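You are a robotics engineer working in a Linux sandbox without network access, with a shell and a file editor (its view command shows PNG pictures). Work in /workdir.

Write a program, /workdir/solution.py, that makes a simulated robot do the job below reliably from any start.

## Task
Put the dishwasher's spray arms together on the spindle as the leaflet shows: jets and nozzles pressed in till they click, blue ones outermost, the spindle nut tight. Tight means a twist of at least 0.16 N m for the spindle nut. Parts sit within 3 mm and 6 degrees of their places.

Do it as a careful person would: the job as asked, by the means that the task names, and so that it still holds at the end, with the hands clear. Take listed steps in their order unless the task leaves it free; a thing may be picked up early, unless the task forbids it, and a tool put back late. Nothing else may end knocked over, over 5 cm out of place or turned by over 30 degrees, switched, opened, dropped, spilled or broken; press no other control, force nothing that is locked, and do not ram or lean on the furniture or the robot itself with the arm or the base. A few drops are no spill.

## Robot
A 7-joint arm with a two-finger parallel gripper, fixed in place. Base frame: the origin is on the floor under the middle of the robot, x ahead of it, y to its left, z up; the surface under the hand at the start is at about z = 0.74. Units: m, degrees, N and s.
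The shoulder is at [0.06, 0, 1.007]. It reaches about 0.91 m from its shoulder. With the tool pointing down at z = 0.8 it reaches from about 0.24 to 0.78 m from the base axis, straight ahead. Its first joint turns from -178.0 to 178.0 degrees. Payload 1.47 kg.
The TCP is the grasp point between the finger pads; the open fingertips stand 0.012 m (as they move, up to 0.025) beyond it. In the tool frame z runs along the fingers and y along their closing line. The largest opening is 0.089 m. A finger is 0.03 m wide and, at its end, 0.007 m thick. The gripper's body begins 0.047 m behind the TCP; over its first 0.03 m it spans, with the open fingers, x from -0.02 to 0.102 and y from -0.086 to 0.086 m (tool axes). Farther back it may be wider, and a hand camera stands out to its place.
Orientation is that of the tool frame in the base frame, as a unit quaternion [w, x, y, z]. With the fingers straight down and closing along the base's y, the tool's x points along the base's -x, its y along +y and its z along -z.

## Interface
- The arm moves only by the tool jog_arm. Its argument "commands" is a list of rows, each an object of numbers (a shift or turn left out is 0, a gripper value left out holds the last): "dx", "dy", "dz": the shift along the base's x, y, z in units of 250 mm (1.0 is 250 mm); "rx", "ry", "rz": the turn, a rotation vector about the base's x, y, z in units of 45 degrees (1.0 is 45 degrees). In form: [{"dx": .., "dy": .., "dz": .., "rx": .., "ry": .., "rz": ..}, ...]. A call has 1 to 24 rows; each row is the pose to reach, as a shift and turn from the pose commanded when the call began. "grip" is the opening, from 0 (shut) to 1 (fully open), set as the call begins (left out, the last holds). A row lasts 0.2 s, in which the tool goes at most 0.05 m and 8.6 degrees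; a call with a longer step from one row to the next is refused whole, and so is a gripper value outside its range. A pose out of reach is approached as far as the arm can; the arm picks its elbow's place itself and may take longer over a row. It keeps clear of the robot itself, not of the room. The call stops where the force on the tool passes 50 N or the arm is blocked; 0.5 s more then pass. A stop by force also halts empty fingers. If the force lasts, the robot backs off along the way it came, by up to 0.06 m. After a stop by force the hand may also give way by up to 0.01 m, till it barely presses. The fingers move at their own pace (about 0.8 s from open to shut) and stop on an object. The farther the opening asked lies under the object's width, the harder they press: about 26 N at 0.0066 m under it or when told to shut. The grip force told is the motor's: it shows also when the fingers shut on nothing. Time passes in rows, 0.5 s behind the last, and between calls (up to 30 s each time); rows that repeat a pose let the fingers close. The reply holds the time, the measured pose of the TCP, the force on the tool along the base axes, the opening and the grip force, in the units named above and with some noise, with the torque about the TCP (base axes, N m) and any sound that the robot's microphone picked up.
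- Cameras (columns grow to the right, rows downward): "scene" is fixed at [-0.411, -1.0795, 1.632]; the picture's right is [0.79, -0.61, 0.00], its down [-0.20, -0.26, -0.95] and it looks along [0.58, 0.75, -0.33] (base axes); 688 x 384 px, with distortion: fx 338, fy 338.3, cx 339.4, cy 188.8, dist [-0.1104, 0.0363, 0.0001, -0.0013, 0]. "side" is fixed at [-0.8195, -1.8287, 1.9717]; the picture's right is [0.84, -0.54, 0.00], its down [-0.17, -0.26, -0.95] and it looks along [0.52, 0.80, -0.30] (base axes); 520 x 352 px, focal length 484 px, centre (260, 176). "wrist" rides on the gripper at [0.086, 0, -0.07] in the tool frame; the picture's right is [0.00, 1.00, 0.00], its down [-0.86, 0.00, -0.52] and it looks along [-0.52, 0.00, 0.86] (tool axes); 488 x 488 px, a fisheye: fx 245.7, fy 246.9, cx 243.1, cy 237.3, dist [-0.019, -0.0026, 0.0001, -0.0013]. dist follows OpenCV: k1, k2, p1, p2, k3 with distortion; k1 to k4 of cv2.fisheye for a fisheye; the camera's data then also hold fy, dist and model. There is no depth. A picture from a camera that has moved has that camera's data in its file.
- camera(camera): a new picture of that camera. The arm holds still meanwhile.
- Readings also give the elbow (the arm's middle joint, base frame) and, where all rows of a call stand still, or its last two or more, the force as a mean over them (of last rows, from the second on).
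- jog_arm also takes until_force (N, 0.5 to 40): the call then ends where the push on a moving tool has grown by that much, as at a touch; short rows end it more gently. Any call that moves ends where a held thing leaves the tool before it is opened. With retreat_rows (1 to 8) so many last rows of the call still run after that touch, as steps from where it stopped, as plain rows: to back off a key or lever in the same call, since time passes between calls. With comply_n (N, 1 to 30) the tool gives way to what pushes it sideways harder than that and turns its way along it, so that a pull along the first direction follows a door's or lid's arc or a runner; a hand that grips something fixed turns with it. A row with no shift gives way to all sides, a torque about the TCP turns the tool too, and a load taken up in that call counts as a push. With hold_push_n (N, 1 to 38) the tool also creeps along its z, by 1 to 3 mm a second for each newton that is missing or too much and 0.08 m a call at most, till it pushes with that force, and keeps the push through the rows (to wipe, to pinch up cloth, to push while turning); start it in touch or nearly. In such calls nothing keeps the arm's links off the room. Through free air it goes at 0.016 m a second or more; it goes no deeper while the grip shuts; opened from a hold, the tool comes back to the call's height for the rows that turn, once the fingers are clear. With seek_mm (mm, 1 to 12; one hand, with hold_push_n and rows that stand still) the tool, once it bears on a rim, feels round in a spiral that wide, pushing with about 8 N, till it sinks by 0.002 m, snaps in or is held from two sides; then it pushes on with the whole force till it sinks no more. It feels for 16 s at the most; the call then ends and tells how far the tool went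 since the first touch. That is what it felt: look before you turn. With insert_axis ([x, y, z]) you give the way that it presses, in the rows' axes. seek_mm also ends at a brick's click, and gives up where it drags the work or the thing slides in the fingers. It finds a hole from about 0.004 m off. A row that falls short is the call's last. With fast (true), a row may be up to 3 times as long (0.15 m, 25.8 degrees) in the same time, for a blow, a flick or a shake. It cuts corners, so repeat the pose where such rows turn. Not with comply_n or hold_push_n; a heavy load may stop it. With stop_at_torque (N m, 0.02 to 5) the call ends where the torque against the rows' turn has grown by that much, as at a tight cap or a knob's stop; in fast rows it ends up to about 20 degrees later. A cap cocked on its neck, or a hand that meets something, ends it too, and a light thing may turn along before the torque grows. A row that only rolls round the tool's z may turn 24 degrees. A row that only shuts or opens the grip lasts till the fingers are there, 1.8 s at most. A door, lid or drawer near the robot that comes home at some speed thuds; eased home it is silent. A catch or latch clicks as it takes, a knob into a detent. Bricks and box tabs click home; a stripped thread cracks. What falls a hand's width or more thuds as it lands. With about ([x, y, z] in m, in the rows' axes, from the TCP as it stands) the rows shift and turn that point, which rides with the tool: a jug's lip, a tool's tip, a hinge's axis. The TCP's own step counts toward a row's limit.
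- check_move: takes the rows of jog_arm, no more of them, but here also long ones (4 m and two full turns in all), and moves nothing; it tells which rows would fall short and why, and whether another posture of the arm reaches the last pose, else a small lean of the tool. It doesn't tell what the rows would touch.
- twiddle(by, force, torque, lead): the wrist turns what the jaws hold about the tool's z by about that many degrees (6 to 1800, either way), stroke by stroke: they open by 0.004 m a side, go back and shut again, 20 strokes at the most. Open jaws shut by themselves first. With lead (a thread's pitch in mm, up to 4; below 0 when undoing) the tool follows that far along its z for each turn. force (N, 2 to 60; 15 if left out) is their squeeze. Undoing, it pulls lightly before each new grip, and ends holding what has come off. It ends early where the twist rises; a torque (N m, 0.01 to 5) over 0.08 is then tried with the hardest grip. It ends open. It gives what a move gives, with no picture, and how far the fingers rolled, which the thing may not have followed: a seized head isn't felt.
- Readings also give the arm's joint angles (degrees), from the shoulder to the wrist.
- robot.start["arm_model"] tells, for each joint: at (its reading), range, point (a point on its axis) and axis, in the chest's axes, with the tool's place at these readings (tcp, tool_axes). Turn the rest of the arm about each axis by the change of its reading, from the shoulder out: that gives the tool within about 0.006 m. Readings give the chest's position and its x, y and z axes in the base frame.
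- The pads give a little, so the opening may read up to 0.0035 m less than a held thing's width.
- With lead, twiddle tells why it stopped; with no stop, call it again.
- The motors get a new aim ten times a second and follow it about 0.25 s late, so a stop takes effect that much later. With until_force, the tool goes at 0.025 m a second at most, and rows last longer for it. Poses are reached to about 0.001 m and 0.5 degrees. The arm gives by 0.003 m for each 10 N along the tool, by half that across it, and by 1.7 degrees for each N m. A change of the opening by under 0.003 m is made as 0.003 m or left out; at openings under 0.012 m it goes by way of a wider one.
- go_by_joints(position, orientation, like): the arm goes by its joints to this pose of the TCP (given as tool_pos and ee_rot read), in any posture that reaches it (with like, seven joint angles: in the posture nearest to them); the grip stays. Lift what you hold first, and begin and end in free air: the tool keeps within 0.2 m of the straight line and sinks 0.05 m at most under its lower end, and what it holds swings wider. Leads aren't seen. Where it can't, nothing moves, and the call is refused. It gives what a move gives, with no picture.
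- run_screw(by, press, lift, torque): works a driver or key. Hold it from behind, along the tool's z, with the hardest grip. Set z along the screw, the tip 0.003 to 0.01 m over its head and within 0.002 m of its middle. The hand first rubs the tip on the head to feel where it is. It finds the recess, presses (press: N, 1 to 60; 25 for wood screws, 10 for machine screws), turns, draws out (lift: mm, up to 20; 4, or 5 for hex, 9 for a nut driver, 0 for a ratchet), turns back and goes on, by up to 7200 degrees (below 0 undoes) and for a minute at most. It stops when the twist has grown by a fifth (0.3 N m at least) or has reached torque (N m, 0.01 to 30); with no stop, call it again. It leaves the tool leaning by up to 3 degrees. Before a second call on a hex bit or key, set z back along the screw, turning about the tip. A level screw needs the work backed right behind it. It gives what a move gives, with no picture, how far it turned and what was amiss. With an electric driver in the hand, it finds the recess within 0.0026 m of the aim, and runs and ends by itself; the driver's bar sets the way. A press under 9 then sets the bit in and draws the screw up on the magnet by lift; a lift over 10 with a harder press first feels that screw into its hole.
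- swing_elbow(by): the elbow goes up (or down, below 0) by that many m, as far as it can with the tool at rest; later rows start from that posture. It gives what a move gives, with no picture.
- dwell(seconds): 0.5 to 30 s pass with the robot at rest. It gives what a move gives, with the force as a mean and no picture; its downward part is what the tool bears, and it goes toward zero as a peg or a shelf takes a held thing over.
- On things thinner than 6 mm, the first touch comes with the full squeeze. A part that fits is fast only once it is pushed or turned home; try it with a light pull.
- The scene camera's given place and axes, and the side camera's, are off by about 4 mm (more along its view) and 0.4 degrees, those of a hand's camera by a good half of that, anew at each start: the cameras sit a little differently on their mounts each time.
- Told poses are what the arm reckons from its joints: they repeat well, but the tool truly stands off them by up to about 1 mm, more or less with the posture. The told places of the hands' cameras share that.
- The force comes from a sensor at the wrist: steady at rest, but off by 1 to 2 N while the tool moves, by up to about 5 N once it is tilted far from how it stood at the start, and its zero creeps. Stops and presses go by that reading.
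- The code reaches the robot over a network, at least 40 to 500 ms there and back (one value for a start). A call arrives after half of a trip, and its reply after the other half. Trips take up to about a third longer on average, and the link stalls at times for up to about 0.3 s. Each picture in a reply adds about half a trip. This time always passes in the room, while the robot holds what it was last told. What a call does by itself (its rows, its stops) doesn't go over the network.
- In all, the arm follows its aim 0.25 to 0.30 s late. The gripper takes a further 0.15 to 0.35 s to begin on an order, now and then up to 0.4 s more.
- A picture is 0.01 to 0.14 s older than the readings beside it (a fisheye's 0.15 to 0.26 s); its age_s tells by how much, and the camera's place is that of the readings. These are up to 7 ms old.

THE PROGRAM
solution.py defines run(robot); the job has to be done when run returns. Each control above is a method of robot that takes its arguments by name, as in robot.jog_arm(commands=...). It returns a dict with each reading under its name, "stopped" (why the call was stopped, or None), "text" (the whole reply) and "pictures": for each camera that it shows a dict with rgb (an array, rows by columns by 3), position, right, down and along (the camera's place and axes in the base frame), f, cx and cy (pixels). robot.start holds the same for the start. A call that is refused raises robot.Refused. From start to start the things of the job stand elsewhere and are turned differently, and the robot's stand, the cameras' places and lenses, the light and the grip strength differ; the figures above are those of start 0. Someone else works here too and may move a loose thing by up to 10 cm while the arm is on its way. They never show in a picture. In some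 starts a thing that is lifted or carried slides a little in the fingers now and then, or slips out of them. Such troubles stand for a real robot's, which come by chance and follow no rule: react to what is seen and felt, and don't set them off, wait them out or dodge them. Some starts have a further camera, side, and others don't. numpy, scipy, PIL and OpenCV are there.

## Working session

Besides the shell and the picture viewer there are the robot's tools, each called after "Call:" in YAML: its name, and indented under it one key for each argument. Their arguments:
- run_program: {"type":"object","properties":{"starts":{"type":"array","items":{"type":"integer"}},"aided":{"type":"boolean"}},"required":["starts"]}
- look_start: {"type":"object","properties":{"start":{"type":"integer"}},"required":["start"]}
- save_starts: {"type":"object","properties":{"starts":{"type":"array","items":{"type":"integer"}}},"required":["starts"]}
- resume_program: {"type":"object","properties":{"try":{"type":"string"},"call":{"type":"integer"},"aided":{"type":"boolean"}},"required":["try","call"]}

Start 0 reads:
time_s: 0.0
tool_pos: [0.4001, -0.0615, 1.0811]
ee_rot: [0.0, 0.0, 1.0, 0.0]
wrist_force: [0.0, 0.0, 0.0]
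moment: [0.0, 0.0, 0.0]
width: 0.0888
grip_force: 0.1
joint angles: [-94.4, -56.8, 48.7, 119.2, 40.1, 102.4, 127.8]
elbow: [0.1169, 0.2229, 1.1961]
chest position: [-0.0002, -0.0, 1.007]
chest axes: [[1.0, -0.0002, 0.0], [0.0002, 1.0, 0.0], [0.0, 0.0, 1.0]]
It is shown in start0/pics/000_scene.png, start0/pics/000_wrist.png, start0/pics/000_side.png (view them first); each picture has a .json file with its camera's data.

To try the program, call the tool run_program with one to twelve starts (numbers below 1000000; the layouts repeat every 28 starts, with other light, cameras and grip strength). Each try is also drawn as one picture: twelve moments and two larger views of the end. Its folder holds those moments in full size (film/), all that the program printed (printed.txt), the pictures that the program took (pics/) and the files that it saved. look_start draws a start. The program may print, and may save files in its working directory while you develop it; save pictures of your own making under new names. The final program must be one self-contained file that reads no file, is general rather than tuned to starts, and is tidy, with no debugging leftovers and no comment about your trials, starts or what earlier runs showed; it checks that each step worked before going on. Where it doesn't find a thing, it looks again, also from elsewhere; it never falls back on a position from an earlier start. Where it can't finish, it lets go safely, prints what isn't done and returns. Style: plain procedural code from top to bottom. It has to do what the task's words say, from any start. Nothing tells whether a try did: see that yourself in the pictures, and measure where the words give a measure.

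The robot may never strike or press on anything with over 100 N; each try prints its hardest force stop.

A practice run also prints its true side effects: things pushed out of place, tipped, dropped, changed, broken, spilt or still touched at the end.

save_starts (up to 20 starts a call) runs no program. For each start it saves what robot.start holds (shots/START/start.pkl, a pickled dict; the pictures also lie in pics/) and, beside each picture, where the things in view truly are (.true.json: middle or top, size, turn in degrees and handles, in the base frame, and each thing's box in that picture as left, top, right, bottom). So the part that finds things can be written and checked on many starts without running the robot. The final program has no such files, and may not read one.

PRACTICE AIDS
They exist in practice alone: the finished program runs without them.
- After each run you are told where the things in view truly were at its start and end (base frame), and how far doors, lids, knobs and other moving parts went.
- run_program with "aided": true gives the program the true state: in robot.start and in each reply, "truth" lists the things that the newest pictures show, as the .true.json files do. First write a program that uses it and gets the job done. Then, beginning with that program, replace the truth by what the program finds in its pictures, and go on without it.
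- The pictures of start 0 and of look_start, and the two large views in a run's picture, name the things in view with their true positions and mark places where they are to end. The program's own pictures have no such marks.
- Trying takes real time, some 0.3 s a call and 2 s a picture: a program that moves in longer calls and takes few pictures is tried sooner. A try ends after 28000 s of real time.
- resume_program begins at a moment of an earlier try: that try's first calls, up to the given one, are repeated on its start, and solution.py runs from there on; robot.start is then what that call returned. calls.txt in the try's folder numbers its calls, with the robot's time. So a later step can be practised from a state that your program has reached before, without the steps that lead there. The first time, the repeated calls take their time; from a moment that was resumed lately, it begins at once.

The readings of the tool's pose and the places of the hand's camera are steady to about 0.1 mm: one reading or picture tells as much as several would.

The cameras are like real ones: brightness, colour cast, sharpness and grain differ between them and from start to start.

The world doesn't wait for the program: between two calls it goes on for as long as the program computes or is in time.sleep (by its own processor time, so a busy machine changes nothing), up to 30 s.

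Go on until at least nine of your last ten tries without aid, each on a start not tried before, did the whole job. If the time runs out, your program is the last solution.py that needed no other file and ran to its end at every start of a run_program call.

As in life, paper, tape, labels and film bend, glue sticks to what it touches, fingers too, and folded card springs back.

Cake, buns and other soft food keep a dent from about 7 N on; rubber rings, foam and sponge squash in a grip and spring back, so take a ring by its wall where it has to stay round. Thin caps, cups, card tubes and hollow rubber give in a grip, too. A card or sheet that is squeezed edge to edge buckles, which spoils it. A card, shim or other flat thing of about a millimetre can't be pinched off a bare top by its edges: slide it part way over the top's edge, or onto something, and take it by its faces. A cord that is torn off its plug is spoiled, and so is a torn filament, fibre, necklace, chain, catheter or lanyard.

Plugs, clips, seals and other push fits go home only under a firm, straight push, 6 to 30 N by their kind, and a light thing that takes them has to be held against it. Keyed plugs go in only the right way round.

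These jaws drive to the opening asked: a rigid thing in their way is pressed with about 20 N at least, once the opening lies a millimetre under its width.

```bash
cd /workdir; ls -laR . | head -50; cat start0/pics/*.json; nproc; free -g; python3 -c "import cv2, numpy, scipy; print(cv2.__version__, numpy.__version__, scipy.__version__)"
```

```text
.:
total 16
drwxr-xr-x  4 agent agent 4096 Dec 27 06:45 .
drwxr-xr-x 22 root  root  4096 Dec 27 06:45 ..
drwxr-xr-x  2 agent agent 4096 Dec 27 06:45 pics
drwxr-xr-x  3 agent agent 4096 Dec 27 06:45 start0

./pics:
total 8
drwxr-xr-x 2 agent agent 4096 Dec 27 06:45 .
drwxr-xr-x 4 agent agent 4096 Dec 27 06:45 ..

./start0:
total 12
drwxr-xr-x 3 agent agent 4096 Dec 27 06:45 .
drwxr-xr-x 4 agent agent 4096 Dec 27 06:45 ..
drwxr-xr-x 2 agent agent 4096 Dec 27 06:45 pics

./start0/pics:
total 1132
drwxr-xr-x 2 agent agent   4096 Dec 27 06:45 .
drwxr-xr-x 3 agent agent   4096 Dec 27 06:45 ..
-rw-r--r-- 1 agent agent    277 Jan  1  1970 000_scene.json
-rw-r--r-- 1 agent agent 472472 Jan  1  1970 000_scene.png
-rw-r--r-- 1 agent agent    199 Jan  1  1970 000_side.json
-rw-r--r-- 1 agent agent 357917 Jan  1  1970 000_side.png
-rw-r--r-- 1 agent agent    268 Jan  1  1970 000_wrist.json
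-rw-r--r-- 1 agent agent 301976 Jan  1  1970 000_wrist.png
{"position": [-0.411, -1.0795, 1.632], "right": [0.7913, -0.6114, 0.0], "down": [-0.1994, -0.2581, -0.9453], "along": [0.5779, 0.7481, -0.3261], "f": 338.0, "cx": 339.4, "cy": 188.8, "fy": 338.3, "dist": [-0.1104, 0.0363, 0.0001, -0.0013, 0], "model": "radial", "age_s": 0.079}{"position": [-0.8195, -1.8287, 1.9717], "right": [0.8388, -0.5445, 0.0], "down": [-0.166, -0.2557, -0.9524], "along": [0.5185, 0.7989, -0.3049], "f": 483.6, "cx": 260.0, "cy": 176.0, "age_s": 0.082}{"position": [0.3138, -0.0616, 1.1508], "right": [0.0008, 1.0, 0.0005], "down": [0.856, -0.001, 0.517], "along": [0.517, 0.0001, -0.856], "f": 245.7, "cx": 243.1, "cy": 237.3, "fy": 246.9, "dist": [-0.019, -0.0026, 0.0001, -0.0013], "model": "fisheye", "age_s": 0.237}2
               total        used        free      shared  buff/cache   available
Mem:               3           0           3           0           0           3
Swap:              0           0           0
4.12.0 2.3.5 1.16.1
```

View /workdir/start0/pics/000_scene.png

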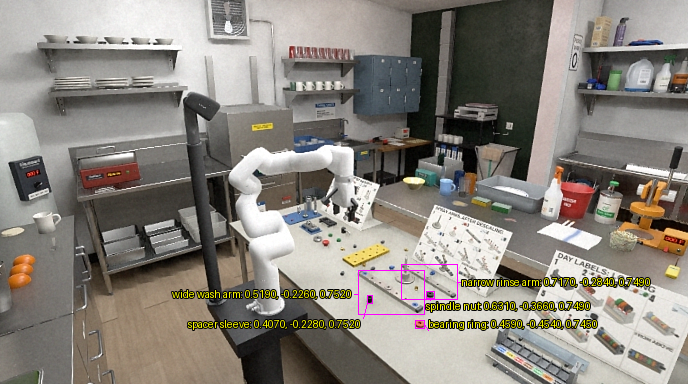

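View /workdir/start0/pics/000_wrist.png

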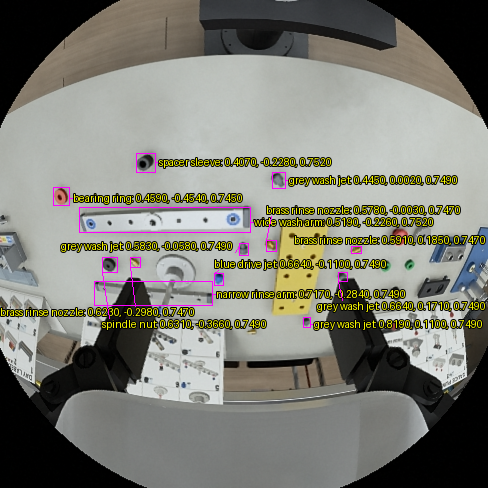

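View /workdir/start0/pics/000_side.png

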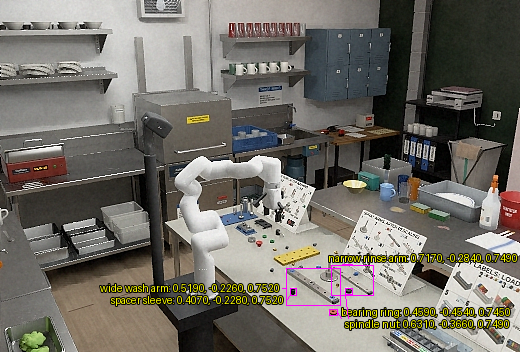

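Call:
save_starts:
  starts: [0,1,2,3,4,5,6,7,8,9,10,11,12,13]

```text
shots/0: start.pkl, pics/000_scene.true.json, pics/000_wrist.true.json, pics/000_side.true.json
shots/1: start.pkl, pics/000_scene.true.json, pics/000_wrist.true.json, pics/000_side.true.json
shots/2: start.pkl, pics/000_scene.true.json, pics/000_wrist.true.json, pics/000_side.true.json
shots/3: start.pkl, pics/000_scene.true.json, pics/000_wrist.true.json, pics/000_side.true.json
shots/4: start.pkl, pics/000_scene.true.json, pics/000_wrist.true.json, pics/000_side.true.json
shots/5: start.pkl, pics/000_scene.true.json, pics/000_wrist.true.json, pics/000_side.true.json
shots/6: start.pkl, pics/000_scene.true.json, pics/000_wrist.true.json, pics/000_side.true.json
shots/7: start.pkl, pics/000_scene.true.json, pics/000_wrist.true.json, pics/000_side.true.json
shots/8: start.pkl, pics/000_scene.true.json, pics/000_wrist.true.json, pics/000_side.true.json
shots/9: start.pkl, pics/000_scene.true.json, pics/000_wrist.true.json, pics/000_side.true.json
shots/10: start.pkl, pics/000_scene.true.json, pics/000_wrist.true.json, pics/000_side.true.json
shots/11: start.pkl, pics/000_scene.true.json, pics/000_wrist.true.json, pics/000_side.true.json
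shots/12: start.pkl, pics/000_scene.true.json, pics/000_wrist.true.json, pics/000_side.true.json
shots/13: start.pkl, pics/000_scene.true.json, pics/000_wrist.true.json, pics/000_side.true.json
```

Call:
look_start:
  start: 1

```text
time_s: 0.0
tool_pos: [0.4374, -0.0002, 1.0667]
ee_rot: [0.001, 0.001, 1.0, -0.001]
wrist_force: [0.0, 0.0, 0.0]
moment: [0.0, 0.0, 0.0]
width: 0.0889
grip_force: 0.1
joint angles: [78.8, -45.2, -53.7, 117.8, -35.0, 92.4, -146.7]
elbow: [0.0649, -0.1912, 1.2359]
chest position: [0.0001, -0.0, 1.0071]
chest axes: [[1.0, -0.0002, 0.0], [0.0002, 1.0, 0.0], [0.0, 0.0, 1.0]]
pictures: runs/002_start1/pics/000_scene.png, runs/002_start1/pics/000_wrist.png, runs/002_start1/pics/000_side.png
```

Call:
save_starts:
  starts: [14,15,16,17,18,19,20,21,22,23,24,25,26,27]

```text
shots/14: start.pkl, pics/000_scene.true.json, pics/000_wrist.true.json, pics/000_side.true.json
shots/15: start.pkl, pics/000_scene.true.json, pics/000_wrist.true.json, pics/000_side.true.json
shots/16: start.pkl, pics/000_scene.true.json, pics/000_wrist.true.json, pics/000_side.true.json
shots/17: start.pkl, pics/000_scene.true.json, pics/000_wrist.true.json, pics/000_side.true.json
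shots/18: start.pkl, pics/000_scene.true.json, pics/000_wrist.true.json, pics/000_side.true.json
shots/19: start.pkl, pics/000_scene.true.json, pics/000_wrist.true.json, pics/000_side.true.json
shots/20: start.pkl, pics/000_scene.true.json, pics/000_wrist.true.json, pics/000_side.true.json
shots/21: start.pkl, pics/000_scene.true.json, pics/000_wrist.true.json, pics/000_side.true.json
shots/22: start.pkl, pics/000_scene.true.json, pics/000_wrist.true.json, pics/000_side.true.json
shots/23: start.pkl, pics/000_scene.true.json, pics/000_wrist.true.json, pics/000_side.true.json
shots/24: start.pkl, pics/000_scene.true.json, pics/000_wrist.true.json, pics/000_side.true.json
shots/25: start.pkl, pics/000_scene.true.json, pics/000_wrist.true.json, pics/000_side.true.json
shots/26: start.pkl, pics/000_scene.true.json, pics/000_wrist.true.json, pics/000_side.true.json
shots/27: start.pkl, pics/000_scene.true.json, pics/000_wrist.true.json, pics/000_side.true.json
```

```bash
cd /workdir; cat shots/0/pics/000_wrist.true.json; echo; cat shots/0/pics/000_scene.true.json; echo; python3 -c "
import pickle
s=pickle.load(open('shots/0/start.pkl','rb'))
for k,v in s.items():
    if k=='pictures':
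        for c,p in v.items(): print(c,{a:(b if a!='rgb' else b.shape) for a,b in p.items()})
    else: print(k,repr(v))
"
```

```text
{"time_s": 0.0, "things": [{"name": "bearing ring", "centre": [0.459, -0.454, 0.745], "size": [0.036, 0.036, 0.01], "yaw": 16.0, "tilt": 0, "foot_top_z": [0.74, 0.75], "box": [53, 187, 69, 205]}, {"name": "wide wash arm", "centre": [0.519, -0.226, 0.752], "size": [0.36, 0.038, 0.024], "yaw": -89.0, "tilt": 0, "foot_top_z": [0.74, 0.764], "box": [79, 207, 250, 232]}, {"name": "spacer sleeve", "centre": [0.407, -0.228, 0.752], "size": [0.024, 0.024, 0.024], "yaw": 156.0, "tilt": 0, "foot_top_z": [0.74, 0.764], "box": [136, 153, 155, 172]}, {"name": "narrow rinse arm", "centre": [0.717, -0.284, 0.749], "size": [0.31, 0.026, 0.018], "yaw": -93.0, "tilt": 0, "foot_top_z": [0.74, 0.758], "box": [94, 281, 212, 305]}, {"name": "blue drive jet", "centre": [0.664, -0.11, 0.749], "size": [0.018, 0.018, 0.024], "yaw": -27.0, "tilt": 90, "foot_top_z": [0.74, 0.758], "box": [214, 273, 223, 285]}, {"name": "grey wash jet", "centre": [0.583, -0.058, 0.749], "size": [0.018, 0.018, 0.024], "yaw": -177.0, "tilt": 90, "foot_top_z": [0.74, 0.758], "box": [239, 243, 248, 255]}, {"name": "grey wash jet", "centre": [0.664, 0.171, 0.749], "size": [0.018, 0.018, 0.024], "yaw": 47.0, "tilt": 90, "foot_top_z": [0.74, 0.758], "box": [338, 272, 347, 281]}, {"name": "grey wash jet", "centre": [0.445, 0.002, 0.749], "size": [0.018, 0.018, 0.024], "yaw": 37.0, "tilt": 90, "foot_top_z": [0.74, 0.758], "box": [272, 172, 285, 188]}, {"name": "grey wash jet", "centre": [0.819, 0.11, 0.749], "size": [0.018, 0.018, 0.024], "yaw": 9.0, "tilt": 90, "foot_top_z": [0.74, 0.758], "box": [303, 317, 310, 327]}, {"name": "brass rinse nozzle", "centre": [0.623, -0.298, 0.747], "size":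 [0.015, 0.015, 0.023], "yaw": -172.0, "tilt": 90, "foot_top_z": [0.74, 0.755], "box": [130, 257, 140, 267]}, {"name": "brass rinse nozzle", "centre": [0.591, 0.185, 0.747], "size": [0.015, 0.015, 0.023], "yaw": -63.0, "tilt": 90, "foot_top_z": [0.74, 0.755], "box": [351, 246, 361, 253]}, {"name": "brass rinse nozzle", "centre": [0.578, -0.003, 0.747], "size": [0.015, 0.015, 0.023], "yaw": 42.0, "tilt": 90, "foot_top_z": [0.74, 0.755], "box": [266, 240, 276, 251]}, {"name": "spindle nut", "centre": [0.631, -0.366, 0.749], "size": [0.032, 0.032, 0.018], "yaw": 73.0, "tilt": 0, "foot_top_z": [0.74, 0.758], "box": [102, 257, 117, 272]}]}
{"time_s": 0.0, "things": [{"name": "bearing ring", "centre": [0.459, -0.454, 0.745], "size": [0.036, 0.036, 0.01], "yaw": 16.0, "tilt": 0, "foot_top_z": [0.74, 0.75], "box": [415, 320, 424, 328]}, {"name": "wide wash arm", "centre": [0.519, -0.226, 0.752], "size": [0.36, 0.038, 0.024], "yaw": -89.0, "tilt": 0, "foot_top_z": [0.74, 0.764], "box": [358, 270, 424, 314]}, {"name": "spacer sleeve", "centre": [0.407, -0.228, 0.752], "size": [0.024, 0.024, 0.024], "yaw": 156.0, "tilt": 0, "foot_top_z": [0.74, 0.764], "box": [367, 295, 372, 303]}, {"name": "narrow rinse arm", "centre": [0.717, -0.284, 0.749], "size": [0.31, 0.026, 0.018], "yaw": -93.0, "tilt": 0, "foot_top_z": [0.74, 0.758], "box": [401, 264, 457, 299]}, {"name": "blue drive jet", "centre": [0.664, -0.11, 0.749], "size": [0.018, 0.018, 0.024], "yaw": -27.0, "tilt": 90, "foot_top_z": [0.74, 0.758]}, {"name": "grey wash jet", "centre": [0.583, -0.058, 0.749], "size": [0.018, 0.018, 0.024], "yaw": -177.0, "tilt": 90, "foot_top_z": [0.74, 0.758]}, {"name": "grey wash jet", "centre": [0.664, 0.171, 0.749], "size": [0.018, 0.018, 0.024], "yaw": 47.0, "tilt": 90, "foot_top_z": [0.74, 0.758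]}, {"name": "grey wash jet", "centre": [0.445, 0.002, 0.749], "size": [0.018, 0.018, 0.024], "yaw": 37.0, "tilt": 90, "foot_top_z": [0.74, 0.758]}, {"name": "grey wash jet", "centre": [0.819, 0.11, 0.749], "size": [0.018, 0.018, 0.024], "yaw": 9.0, "tilt": 90, "foot_top_z": [0.74, 0.758]}, {"name": "brass rinse nozzle", "centre": [0.623, -0.298, 0.747], "size": [0.015, 0.015, 0.023], "yaw": -172.0, "tilt": 90, "foot_top_z": [0.74, 0.755]}, {"name": "brass rinse nozzle", "centre": [0.591, 0.185, 0.747], "size": [0.015, 0.015, 0.023], "yaw": -63.0, "tilt": 90, "foot_top_z": [0.74, 0.755]}, {"name": "brass rinse nozzle", "centre": [0.578, -0.003, 0.747], "size": [0.015, 0.015, 0.023], "yaw": 42.0, "tilt": 90, "foot_top_z": [0.74, 0.755]}, {"name": "spindle nut", "centre": [0.631, -0.366, 0.749], "size": [0.032, 0.032, 0.018], "yaw": 73.0, "tilt": 0, "foot_top_z": [0.74, 0.758], "box": [426, 291, 434, 298]}]}
stopped None
text 'time_s: 0.0\ntool_pos: [0.4001, -0.0615, 1.0811]\nee_rot: [0.0, 0.0, 1.0, 0.0]\nwrist_force: [0.0, 0.0, 0.0]\nmoment: [0.0, 0.0, 0.0]\nwidth: 0.0888\ngrip_force: 0.1\njoint angles: [-94.4, -56.8, 48.7, 119.2, 40.1, 102.4, 127.8]\nelbow: [0.1169, 0.2229, 1.1961]\nchest position: [-0.0002, -0.0, 1.007]\nchest axes: [[1.0, -0.0002, 0.0], [0.0002, 1.0, 0.0], [0.0, 0.0, 1.0]]'
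time_s 0.0
tool_pos [0.4001, -0.0615, 1.0811]
ee_rot [0.0, 0.0, 1.0, 0.0]
wrist_force [0.0, 0.0, 0.0]
moment [0.0, 0.0, 0.0]
width 0.0888
grip_force 0.1
joint angles [-94.4, -56.8, 48.7, 119.2, 40.1, 102.4, 127.8]
elbow [0.1169, 0.2229, 1.1961]
chest position [-0.0002, -0.0, 1.007]
chest axes [[1.0, -0.0002, 0.0], [0.0002, 1.0, 0.0], [0.0, 0.0, 1.0]]
scene {'position': array([-0.411 , -1.0795,  1.632 ]), 'right': array([ 0.7913, -0.6114,  0.    ]), 'down': array([-0.1994, -0.2581, -0.9453]), 'along': array([ 0.5779,  0.7481, -0.3261]), 'f': 338.0, 'cx': 339.4, 'cy': 188.8, 'fy': 338.3, 'dist': array([-1.104e-01,  3.630e-02,  1.000e-04, -1.300e-03,  0.000e+00]), 'model': 'radial', 'age_s': 0.079, 'rgb': (384, 688, 3)}
wrist {'position': array([ 0.3138, -0.0616,  1.1508]), 'right': array([8.e-04, 1.e+00, 5.e-04]), 'down': array([ 0.856, -0.001,  0.517]), 'along': array([ 5.17e-01,  1.00e-04, -8.56e-01]), 'f': 245.7, 'cx': 243.1, 'cy': 237.3, 'fy': 246.9, 'dist': array([-0.019 , -0.0026,  0.0001, -0.0013]), 'model': 'fisheye', 'age_s': 0.237, 'rgb': (488, 488, 3)}
side {'position': array([-0.8195, -1.8287,  1.9717]), 'right': array([ 0.8388, -0.5445,  0.    ]), 'down': array([-0.166 , -0.2557, -0.9524]), 'along': array([ 0.5185,  0.7989, -0.3049]), 'f': 483.6, 'cx': 260.0, 'cy': 176.0, 'age_s': 0.082, 'rgb': (352, 520, 3)}
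arm_model {'at': [-94.4, -56.81, 48.7, 119.19, 40.09, 102.4, 127.8], 'range': [[-175.0, 175.0], [-116.0, 118.0], [-175.0, 175.0], [-3.0, 181.0], [-175.0, 175.0], [-95.0, 178.0], [-175.0, 175.0]], 'point': [[0.06, 0.0, 0.0], [0.06, 0.0, 0.0], [0.0788, 0.2445, 0.1604], [0.1167, 0.2226, 0.1894], [0.3533, -0.0011, 0.321], [0.3533, -0.0011, 0.321], [0.3999, -0.0611, 0.224]], 'axis': [[0.0, 0.0, 1.0], [0.9971, -0.0766, 0.0], [0.0641, 0.8344, 0.5474], [0.6895, 0.3595, -0.6288], [0.5985, -0.7716, 0.2152], [0.7902, 0.6129, 0.0001], [0.0004, -0.0003, -1.0]], 'slides': [False, False, False, False, False, False, False], 'tcp': [0.3999, -0.0612, 0.0743], 'tool_axes': [[-1.0, 0.0001, -0.0004], [0.0001, 1.0, -0.0003], [0.0004, -0.0003, -1.0]]}
```

View /workdir/runs/002_start1/pics/000_wrist.png

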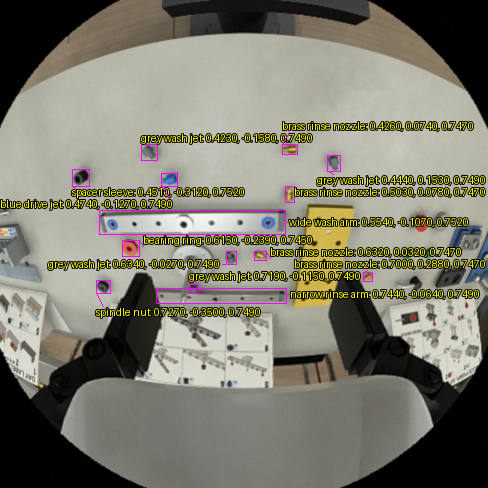

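View /workdir/runs/002_start1/pics/000_scene.png

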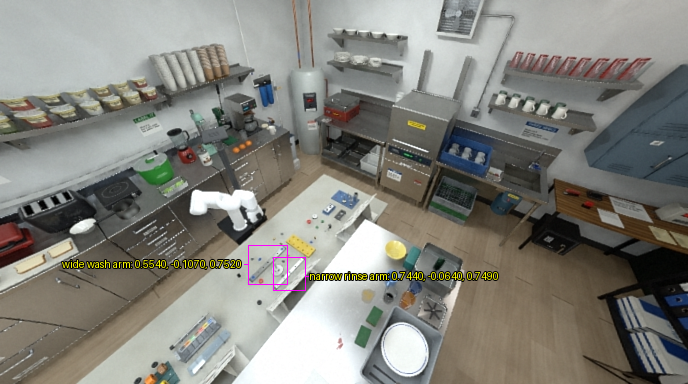

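```bash
cd /workdir; ls shots/0/pics; mkdir -p tmp; cat > tmp/m.py <<'E'
import pickle, numpy as np, cv2, json
ims=[]
for i in range(28):
    s=pickle.load(open(f'shots/{i}/start.pkl','rb'))
    im=s['pictures']['wrist']['rgb'][:,:,::-1].copy()
    cv2.putText(im,str(i),(5,25),0,0.9,(0,255,255),2)
    ims.append(im[:420])
    th={}
    for c in s['pictures']:
        for t in json.load(open(f'shots/{i}/pics/000_{c}.true.json'))['things']:
            th[(t['name'],tuple(t['centre']))]=t
    print(i,s['tool_pos'],s['ee_rot'],s['joint angles'],list(s['pictures']), s['pictures']['wrist']['f'])
    for k,t in sorted(th.items()): print('    ',t['name'],t['centre'],t['size'],t['yaw'],t['tilt'])
for k in range(0,28,12):
    sub=ims[k:k+12]
    while len(sub)<12: sub.append(np.zeros_like(ims[0]))
    cv2.imwrite(f'tmp/mont{k}.png',np.vstack([np.hstack(sub[r*4:r*4+4]) for r in range(3)]))
E
python3 tmp/m.py > tmp/all.txt; grep -v '^  ' tmp/all.txt; sed -n 1,60p tmp/all.txt
```

```text
000_scene.json
000_scene.png
000_scene.true.json
000_side.json
000_side.png
000_side.true.json
000_wrist.json
000_wrist.png
000_wrist.true.json
0 [0.4001, -0.0615, 1.0811] [0.0, 0.0, 1.0, 0.0] [-94.4, -56.8, 48.7, 119.2, 40.1, 102.4, 127.8] ['scene', 'wrist', 'side'] 245.7
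1 [0.4374, -0.0002, 1.0667] [0.001, 0.001, 1.0, -0.001] [78.8, -45.2, -53.7, 117.8, -35.0, 92.4, -146.7] ['scene', 'wrist', 'side'] 245.7
2 [0.4177, -0.251, 1.1018] [-0.001, -0.001, 1.0, 0.0] [-37.9, -7.7, 2.6, 103.2, 0.3, 84.5, 144.6] ['scene', 'wrist', 'side'] 245.7
3 [0.2661, 0.3959, 1.1556] [0.0, 0.001, 1.0, 0.001] [61.2, -3.8, 1.2, 90.1, 0.1, 93.6, -117.5] ['scene', 'wrist', 'side'] 245.7
4 [0.3846, -0.0003, 1.0897] [0.0, 0.001, 1.0, 0.0] [75.2, -53.1, -44.1, 121.4, -34.4, 100.2, -141.8] ['scene', 'wrist', 'side'] 245.7
5 [0.3333, 0.1297, 1.0684] [-0.001, 0.0, 1.0, 0.0] [61.5, -39.3, -25.0, 130.5, -15.5, 86.2, -137.3] ['scene', 'wrist', 'side'] 245.7
6 [0.3777, 0.1037, 1.1562] [0.0, 0.001, 1.0, 0.001] [73.0, -34.1, -35.2, 108.8, -19.0, 99.5, -140.5] ['scene', 'wrist', 'side'] 245.7
7 [0.4491, 0.2187, 1.1153] [0.0, 0.0, 1.0, 0.0] [30.1, -5.5, -0.7, 98.7, 0.0, 86.8, -150.6] ['scene', 'wrist', 'side'] 245.7
8 [0.3437, -0.2175, 1.1451] [0.0, 0.0, 1.0, 0.0] [-35.7, -21.3, -1.4, 108.7, -0.5, 92.6, 143.0] ['scene', 'wrist', 'side'] 245.7
9 [0.3703, 0.2458, 1.0717] [-0.001, 0.0, 1.0, 0.0] [43.5, -16.1, -4.3, 116.3, -1.2, 79.9, -140.4] ['scene', 'wrist', 'side'] 245.7
10 [0.3779, 0.0736, 1.0984] [-0.001, -0.001, 1.0, 0.0] [72.5, -42.0, -38.6, 120.9, -24.7, 93.9, -140.0] ['scene', 'wrist', 'side'] 245.7
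11 [0.3749, 0.3557, 1.1368] [0.0, 0.001, 1.0, 0.0] [48.4, 1.1, 0.1, 87.7, 0.0, 91.2, -131.4] ['scene', 'wrist', 'side'] 245.7
12 [0.3297, -0.1355, 1.1473] [0.0, 0.0, 1.0, 0.0] [-83.8, -42.2, 32.9, 114.6, 21.9, 101.8, 126.5] ['scene', 'wrist', 'side'] 245.7
13 [0.4782, 0.2372, 1.1511] [0.0, 0.0, 1.0, -0.001] [19.6, 3.2, 10.5, 82.8, -0.7, 94.1, -150.0] ['scene', 'wrist', 'side'] 245.7
14 [0.375, -0.1133, 1.1361] [0.0, 0.002, 1.0, 0.001] [-86.5, -41.1, 40.8, 112.2, 26.0, 100.2, 131.6] ['scene', 'wrist', 'side'] 245.7
15 [0.461, -0.0488, 1.0561] [0.001, 0.001, 1.0, 0.001] [78.4, -44.8, -59.9, 114.8, -37.6, 91.3, -153.3] ['scene', 'wrist', 'side'] 245.7
16 [0.3913, -0.0284, 1.0562] [0.0, 0.002, 1.0, 0.001] [66.5, -51.0, -46.4, 126.5, -34.3, 93.2, -149.1] ['scene', 'wrist', 'side'] 245.7
17 [0.369, 0.1315, 1.1382] [0.001, 0.0, 1.0, 0.0] [69.8, -32.3, -31.4, 112.7, -16.3, 95.3, -139.1] ['scene', 'wrist', 'side'] 245.7
18 [0.4002, 0.3234, 1.0971] [-0.001, 0.0, 1.0, -0.001] [43.2, -1.4, 0.4, 97.2, 0.0, 84.4, -136.4] ['scene', 'wrist', 'side'] 245.7
19 [0.3401, -0.3138, 1.1463] [0.0, 0.001, 1.0, 0.0] [-22.3, -10.1, -22.6, 97.3, -3.8, 92.0, 135.3] ['scene', 'wrist', 'side'] 245.7
20 [0.3915, 0.0054, 1.0784] [0.0, -0.001, 1.0, 0.001] [82.1, -57.4, -46.7, 121.8, -38.8, 101.9, -137.2] ['scene', 'wrist', 'side'] 245.7
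21 [0.3012, -0.3568, 1.1062] [0.0, 0.0, 1.0, 0.0] [-55.5, -8.9, -0.4, 103.7, -0.1, 85.1, 124.1] ['scene', 'wrist', 'side'] 245.7
22 [0.3898, 0.1528, 1.0777] [0.0, -0.001, 1.0, -0.002] [72.9, -29.5, -36.5, 120.1, -17.2, 84.7, -138.3] ['scene', 'wrist', 'side'] 245.7
23 [0.3905, 0.0257, 1.0508] [0.0, -0.001, 1.0, -0.001] [73.1, -49.4, -45.7, 127.7, -33.0, 91.2, -141.5] ['scene', 'wrist', 'side'] 245.7
24 [0.4235, -0.2383, 1.1381] [0.0, 0.001, 1.0, 0.0] [-34.0, -6.9, 0.7, 96.3, 0.1, 90.6, 146.8] ['scene', 'wrist', 'side'] 245.7
25 [0.374, 0.2753, 1.0979] [0.0, -0.001, 1.0, 0.0] [40.8, -11.6, 0.4, 107.8, 0.1, 83.7, -138.9] ['scene', 'wrist', 'side'] 245.7
26 [0.2661, -0.3586, 1.1408] [0.001, 0.0, 1.0, 0.001] [-60.0, -10.9, -0.1, 100.0, 0.1, 91.0, 119.9] ['scene', 'wrist', 'side'] 245.7
27 [0.413, 0.0814, 1.0553] [0.0, 0.001, 1.0, 0.0] [85.1, -44.2, -50.4, 122.5, -32.5, 89.4, -135.4] ['scene', 'wrist', 'side'] 245.7
0 [0.4001, -0.0615, 1.0811] [0.0, 0.0, 1.0, 0.0] [-94.4, -56.8, 48.7, 119.2, 40.1, 102.4, 127.8] ['scene', 'wrist', 'side'] 245.7
     bearing ring [0.459, -0.454, 0.745] [0.036, 0.036, 0.01] 16.0 0
     blue drive jet [0.664, -0.11, 0.749] [0.018, 0.018, 0.024] -27.0 90
     brass rinse nozzle [0.578, -0.003, 0.747] [0.015, 0.015, 0.023] 42.0 90
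     brass rinse nozzle [0.591, 0.185, 0.747] [0.015, 0.015, 0.023] -63.0 90
     brass rinse nozzle [0.623, -0.298, 0.747] [0.015, 0.015, 0.023] -172.0 90
     grey wash jet [0.445, 0.002, 0.749] [0.018, 0.018, 0.024] 37.0 90
     grey wash jet [0.583, -0.058, 0.749] [0.018, 0.018, 0.024] -177.0 90
     grey wash jet [0.664, 0.171, 0.749] [0.018, 0.018, 0.024] 47.0 90
     grey wash jet [0.819, 0.11, 0.749] [0.018, 0.018, 0.024] 9.0 90
     narrow rinse arm [0.717, -0.284, 0.749] [0.31, 0.026, 0.018] -93.0 0
     spacer sleeve [0.407, -0.228, 0.752] [0.024, 0.024, 0.024] 156.0 0
     spindle nut [0.631, -0.366, 0.749] [0.032, 0.032, 0.018] 73.0 0
     wide wash arm [0.519, -0.226, 0.752] [0.36, 0.038, 0.024] -89.0 0
1 [0.4374, -0.0002, 1.0667] [0.001, 0.001, 1.0, -0.001] [78.8, -45.2, -53.7, 117.8, -35.0, 92.4, -146.7] ['scene', 'wrist', 'side'] 245.7
     bearing ring [0.615, -0.239, 0.745] [0.036, 0.036, 0.01] 102.0 0
     blue drive jet [0.474, -0.127, 0.749] [0.018, 0.018, 0.024] -88.0 90
     brass rinse nozzle [0.426, 0.074, 0.747] [0.015, 0.015, 0.023] -83.0 90
     brass rinse nozzle [0.503, 0.078, 0.747] [0.015, 0.015, 0.023] -175.0 90
     brass rinse nozzle [0.632, 0.032, 0.747] [0.015, 0.015, 0.023] 59.0 90
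     brass rinse nozzle [0.7, 0.288, 0.747] [0.015, 0.015, 0.023] 13.0 90
     grey wash jet [0.423, -0.158, 0.749] [0.018, 0.018, 0.024] 38.0 90
     grey wash jet [0.444, 0.153, 0.749] [0.018, 0.018, 0.024] 21.0 90
     grey wash jet [0.634, -0.027, 0.749] [0.018, 0.018, 0.024] -162.0 90
     grey wash jet [0.719, -0.115, 0.749] [0.018, 0.018, 0.024] -14.0 90
     narrow rinse arm [0.744, -0.064, 0.749] [0.31, 0.026, 0.018] -91.0 0
     spacer sleeve [0.451, -0.312, 0.752] [0.024, 0.024, 0.024] 120.0 0
     spindle nut [0.727, -0.35, 0.749] [0.032, 0.032, 0.018] 41.0 0
     wide wash arm [0.554, -0.107, 0.752] [0.36, 0.038, 0.024] -90.0 0
2 [0.4177, -0.251, 1.1018] [-0.001, -0.001, 1.0, 0.0] [-37.9, -7.7, 2.6, 103.2, 0.3, 84.5, 144.6] ['scene', 'wrist', 'side'] 245.7
     bearing ring [0.609, -0.318, 0.745] [0.036, 0.036, 0.01] 7.0 0
     blue drive jet [0.33, -0.102, 0.749] [0.018, 0.018, 0.024] 102.0 90
     blue drive jet [0.708, -0.124, 0.749] [0.018, 0.018, 0.024] 125.0 90
     brass rinse nozzle [0.615, -0.072, 0.747] [0.015, 0.015, 0.023] -145.0 90
     brass rinse nozzle [0.626, -0.123, 0.747] [0.015, 0.015, 0.023] -1.0 90
     brass rinse nozzle [0.649, -0.054, 0.747] [0.015, 0.015, 0.023] 84.0 90
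     brass rinse nozzle [0.704, -0.05, 0.747] [0.015, 0.015, 0.023] -22.0 90
     grey wash jet [0.401, -0.073, 0.749] [0.018, 0.018, 0.024] -145.0 90
     grey wash jet [0.407, -0.008, 0.749] [0.018, 0.018, 0.024] 81.0 90
     grey wash jet [0.463, 0.067, 0.749] [0.018, 0.018, 0.024] 47.0 90
     grey wash jet [0.674, 0.188, 0.749] [0.018, 0.018, 0.024] -139.0 90
     narrow rinse arm [0.777, -0.149, 0.749] [0.31, 0.026, 0.018] -85.0 0
     spacer sleeve [0.575, -0.412, 0.752] [0.024, 0.024, 0.024] 128.0 0
     spindle nut [0.752, -0.412, 0.749] [0.032, 0.032, 0.018] -150.0 0
     wide wash arm [0.525, -0.176, 0.752] [0.36, 0.038, 0.024] 93.0 0
3 [0.2661, 0.3959, 1.1556] [0.0, 0.001, 1.0, 0.001] [61.2, -3.8, 1.2, 90.1, 0.1, 93.6, -117.5] ['scene', 'wrist', 'side'] 245.7
     bearing ring [0.64, -0.033, 0.745] [0.036, 0.036, 0.01] -98.0 0
     blue drive jet [0.479, 0.003, 0.749] [0.018, 0.018, 0.024] 7.0 90
     grey wash jet [0.512, 0.117, 0.749] [0.018, 0.018, 0.024] -33.0 90
     grey wash jet [0.585, 0.299, 0.749] [0.018, 0.018, 0.024] 39.0 90
     grey wash jet [0.678, 0.277, 0.749] [0.018, 0.018, 0.024] 161.0 90
     grey wash jet [0.691, -0.032, 0.749] [0.018, 0.018, 0.024] -14.0 90
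     narrow rinse arm [0.771, 0.063, 0.749] [0.31, 0.026, 0.018] 91.0 0
     spacer sleeve [0.7, -0.072, 0.752] [0.024, 0.024, 0.024] 84.0 0
     spindle nut [0.519, -0.125, 0.749] [0.032, 0.032, 0.018] 28.0 0
     wide wash arm [0.448, 0.355, 0.752] [0.36, 0.038, 0.024] 94.0 0
4 [0.3846, -0.0003, 1.0897] [0.0, 0.001, 1.0, 0.0] [75.2, -53.1, -44.1, 121.4, -34.4, 100.2, -141.8] ['scene', 'wrist', 'side'] 245.7
     bearing ring [0.795, -0.243, 0.745] [0.036, 0.036, 0.01] -60.0 0
     blue drive jet [0.505, 0.178, 0.749] [0.018, 0.018, 0.024] 15.0 90
     blue drive jet [0.699, 0.201, 0.749] [0.018, 0.018, 0.024] -12.0 90
```

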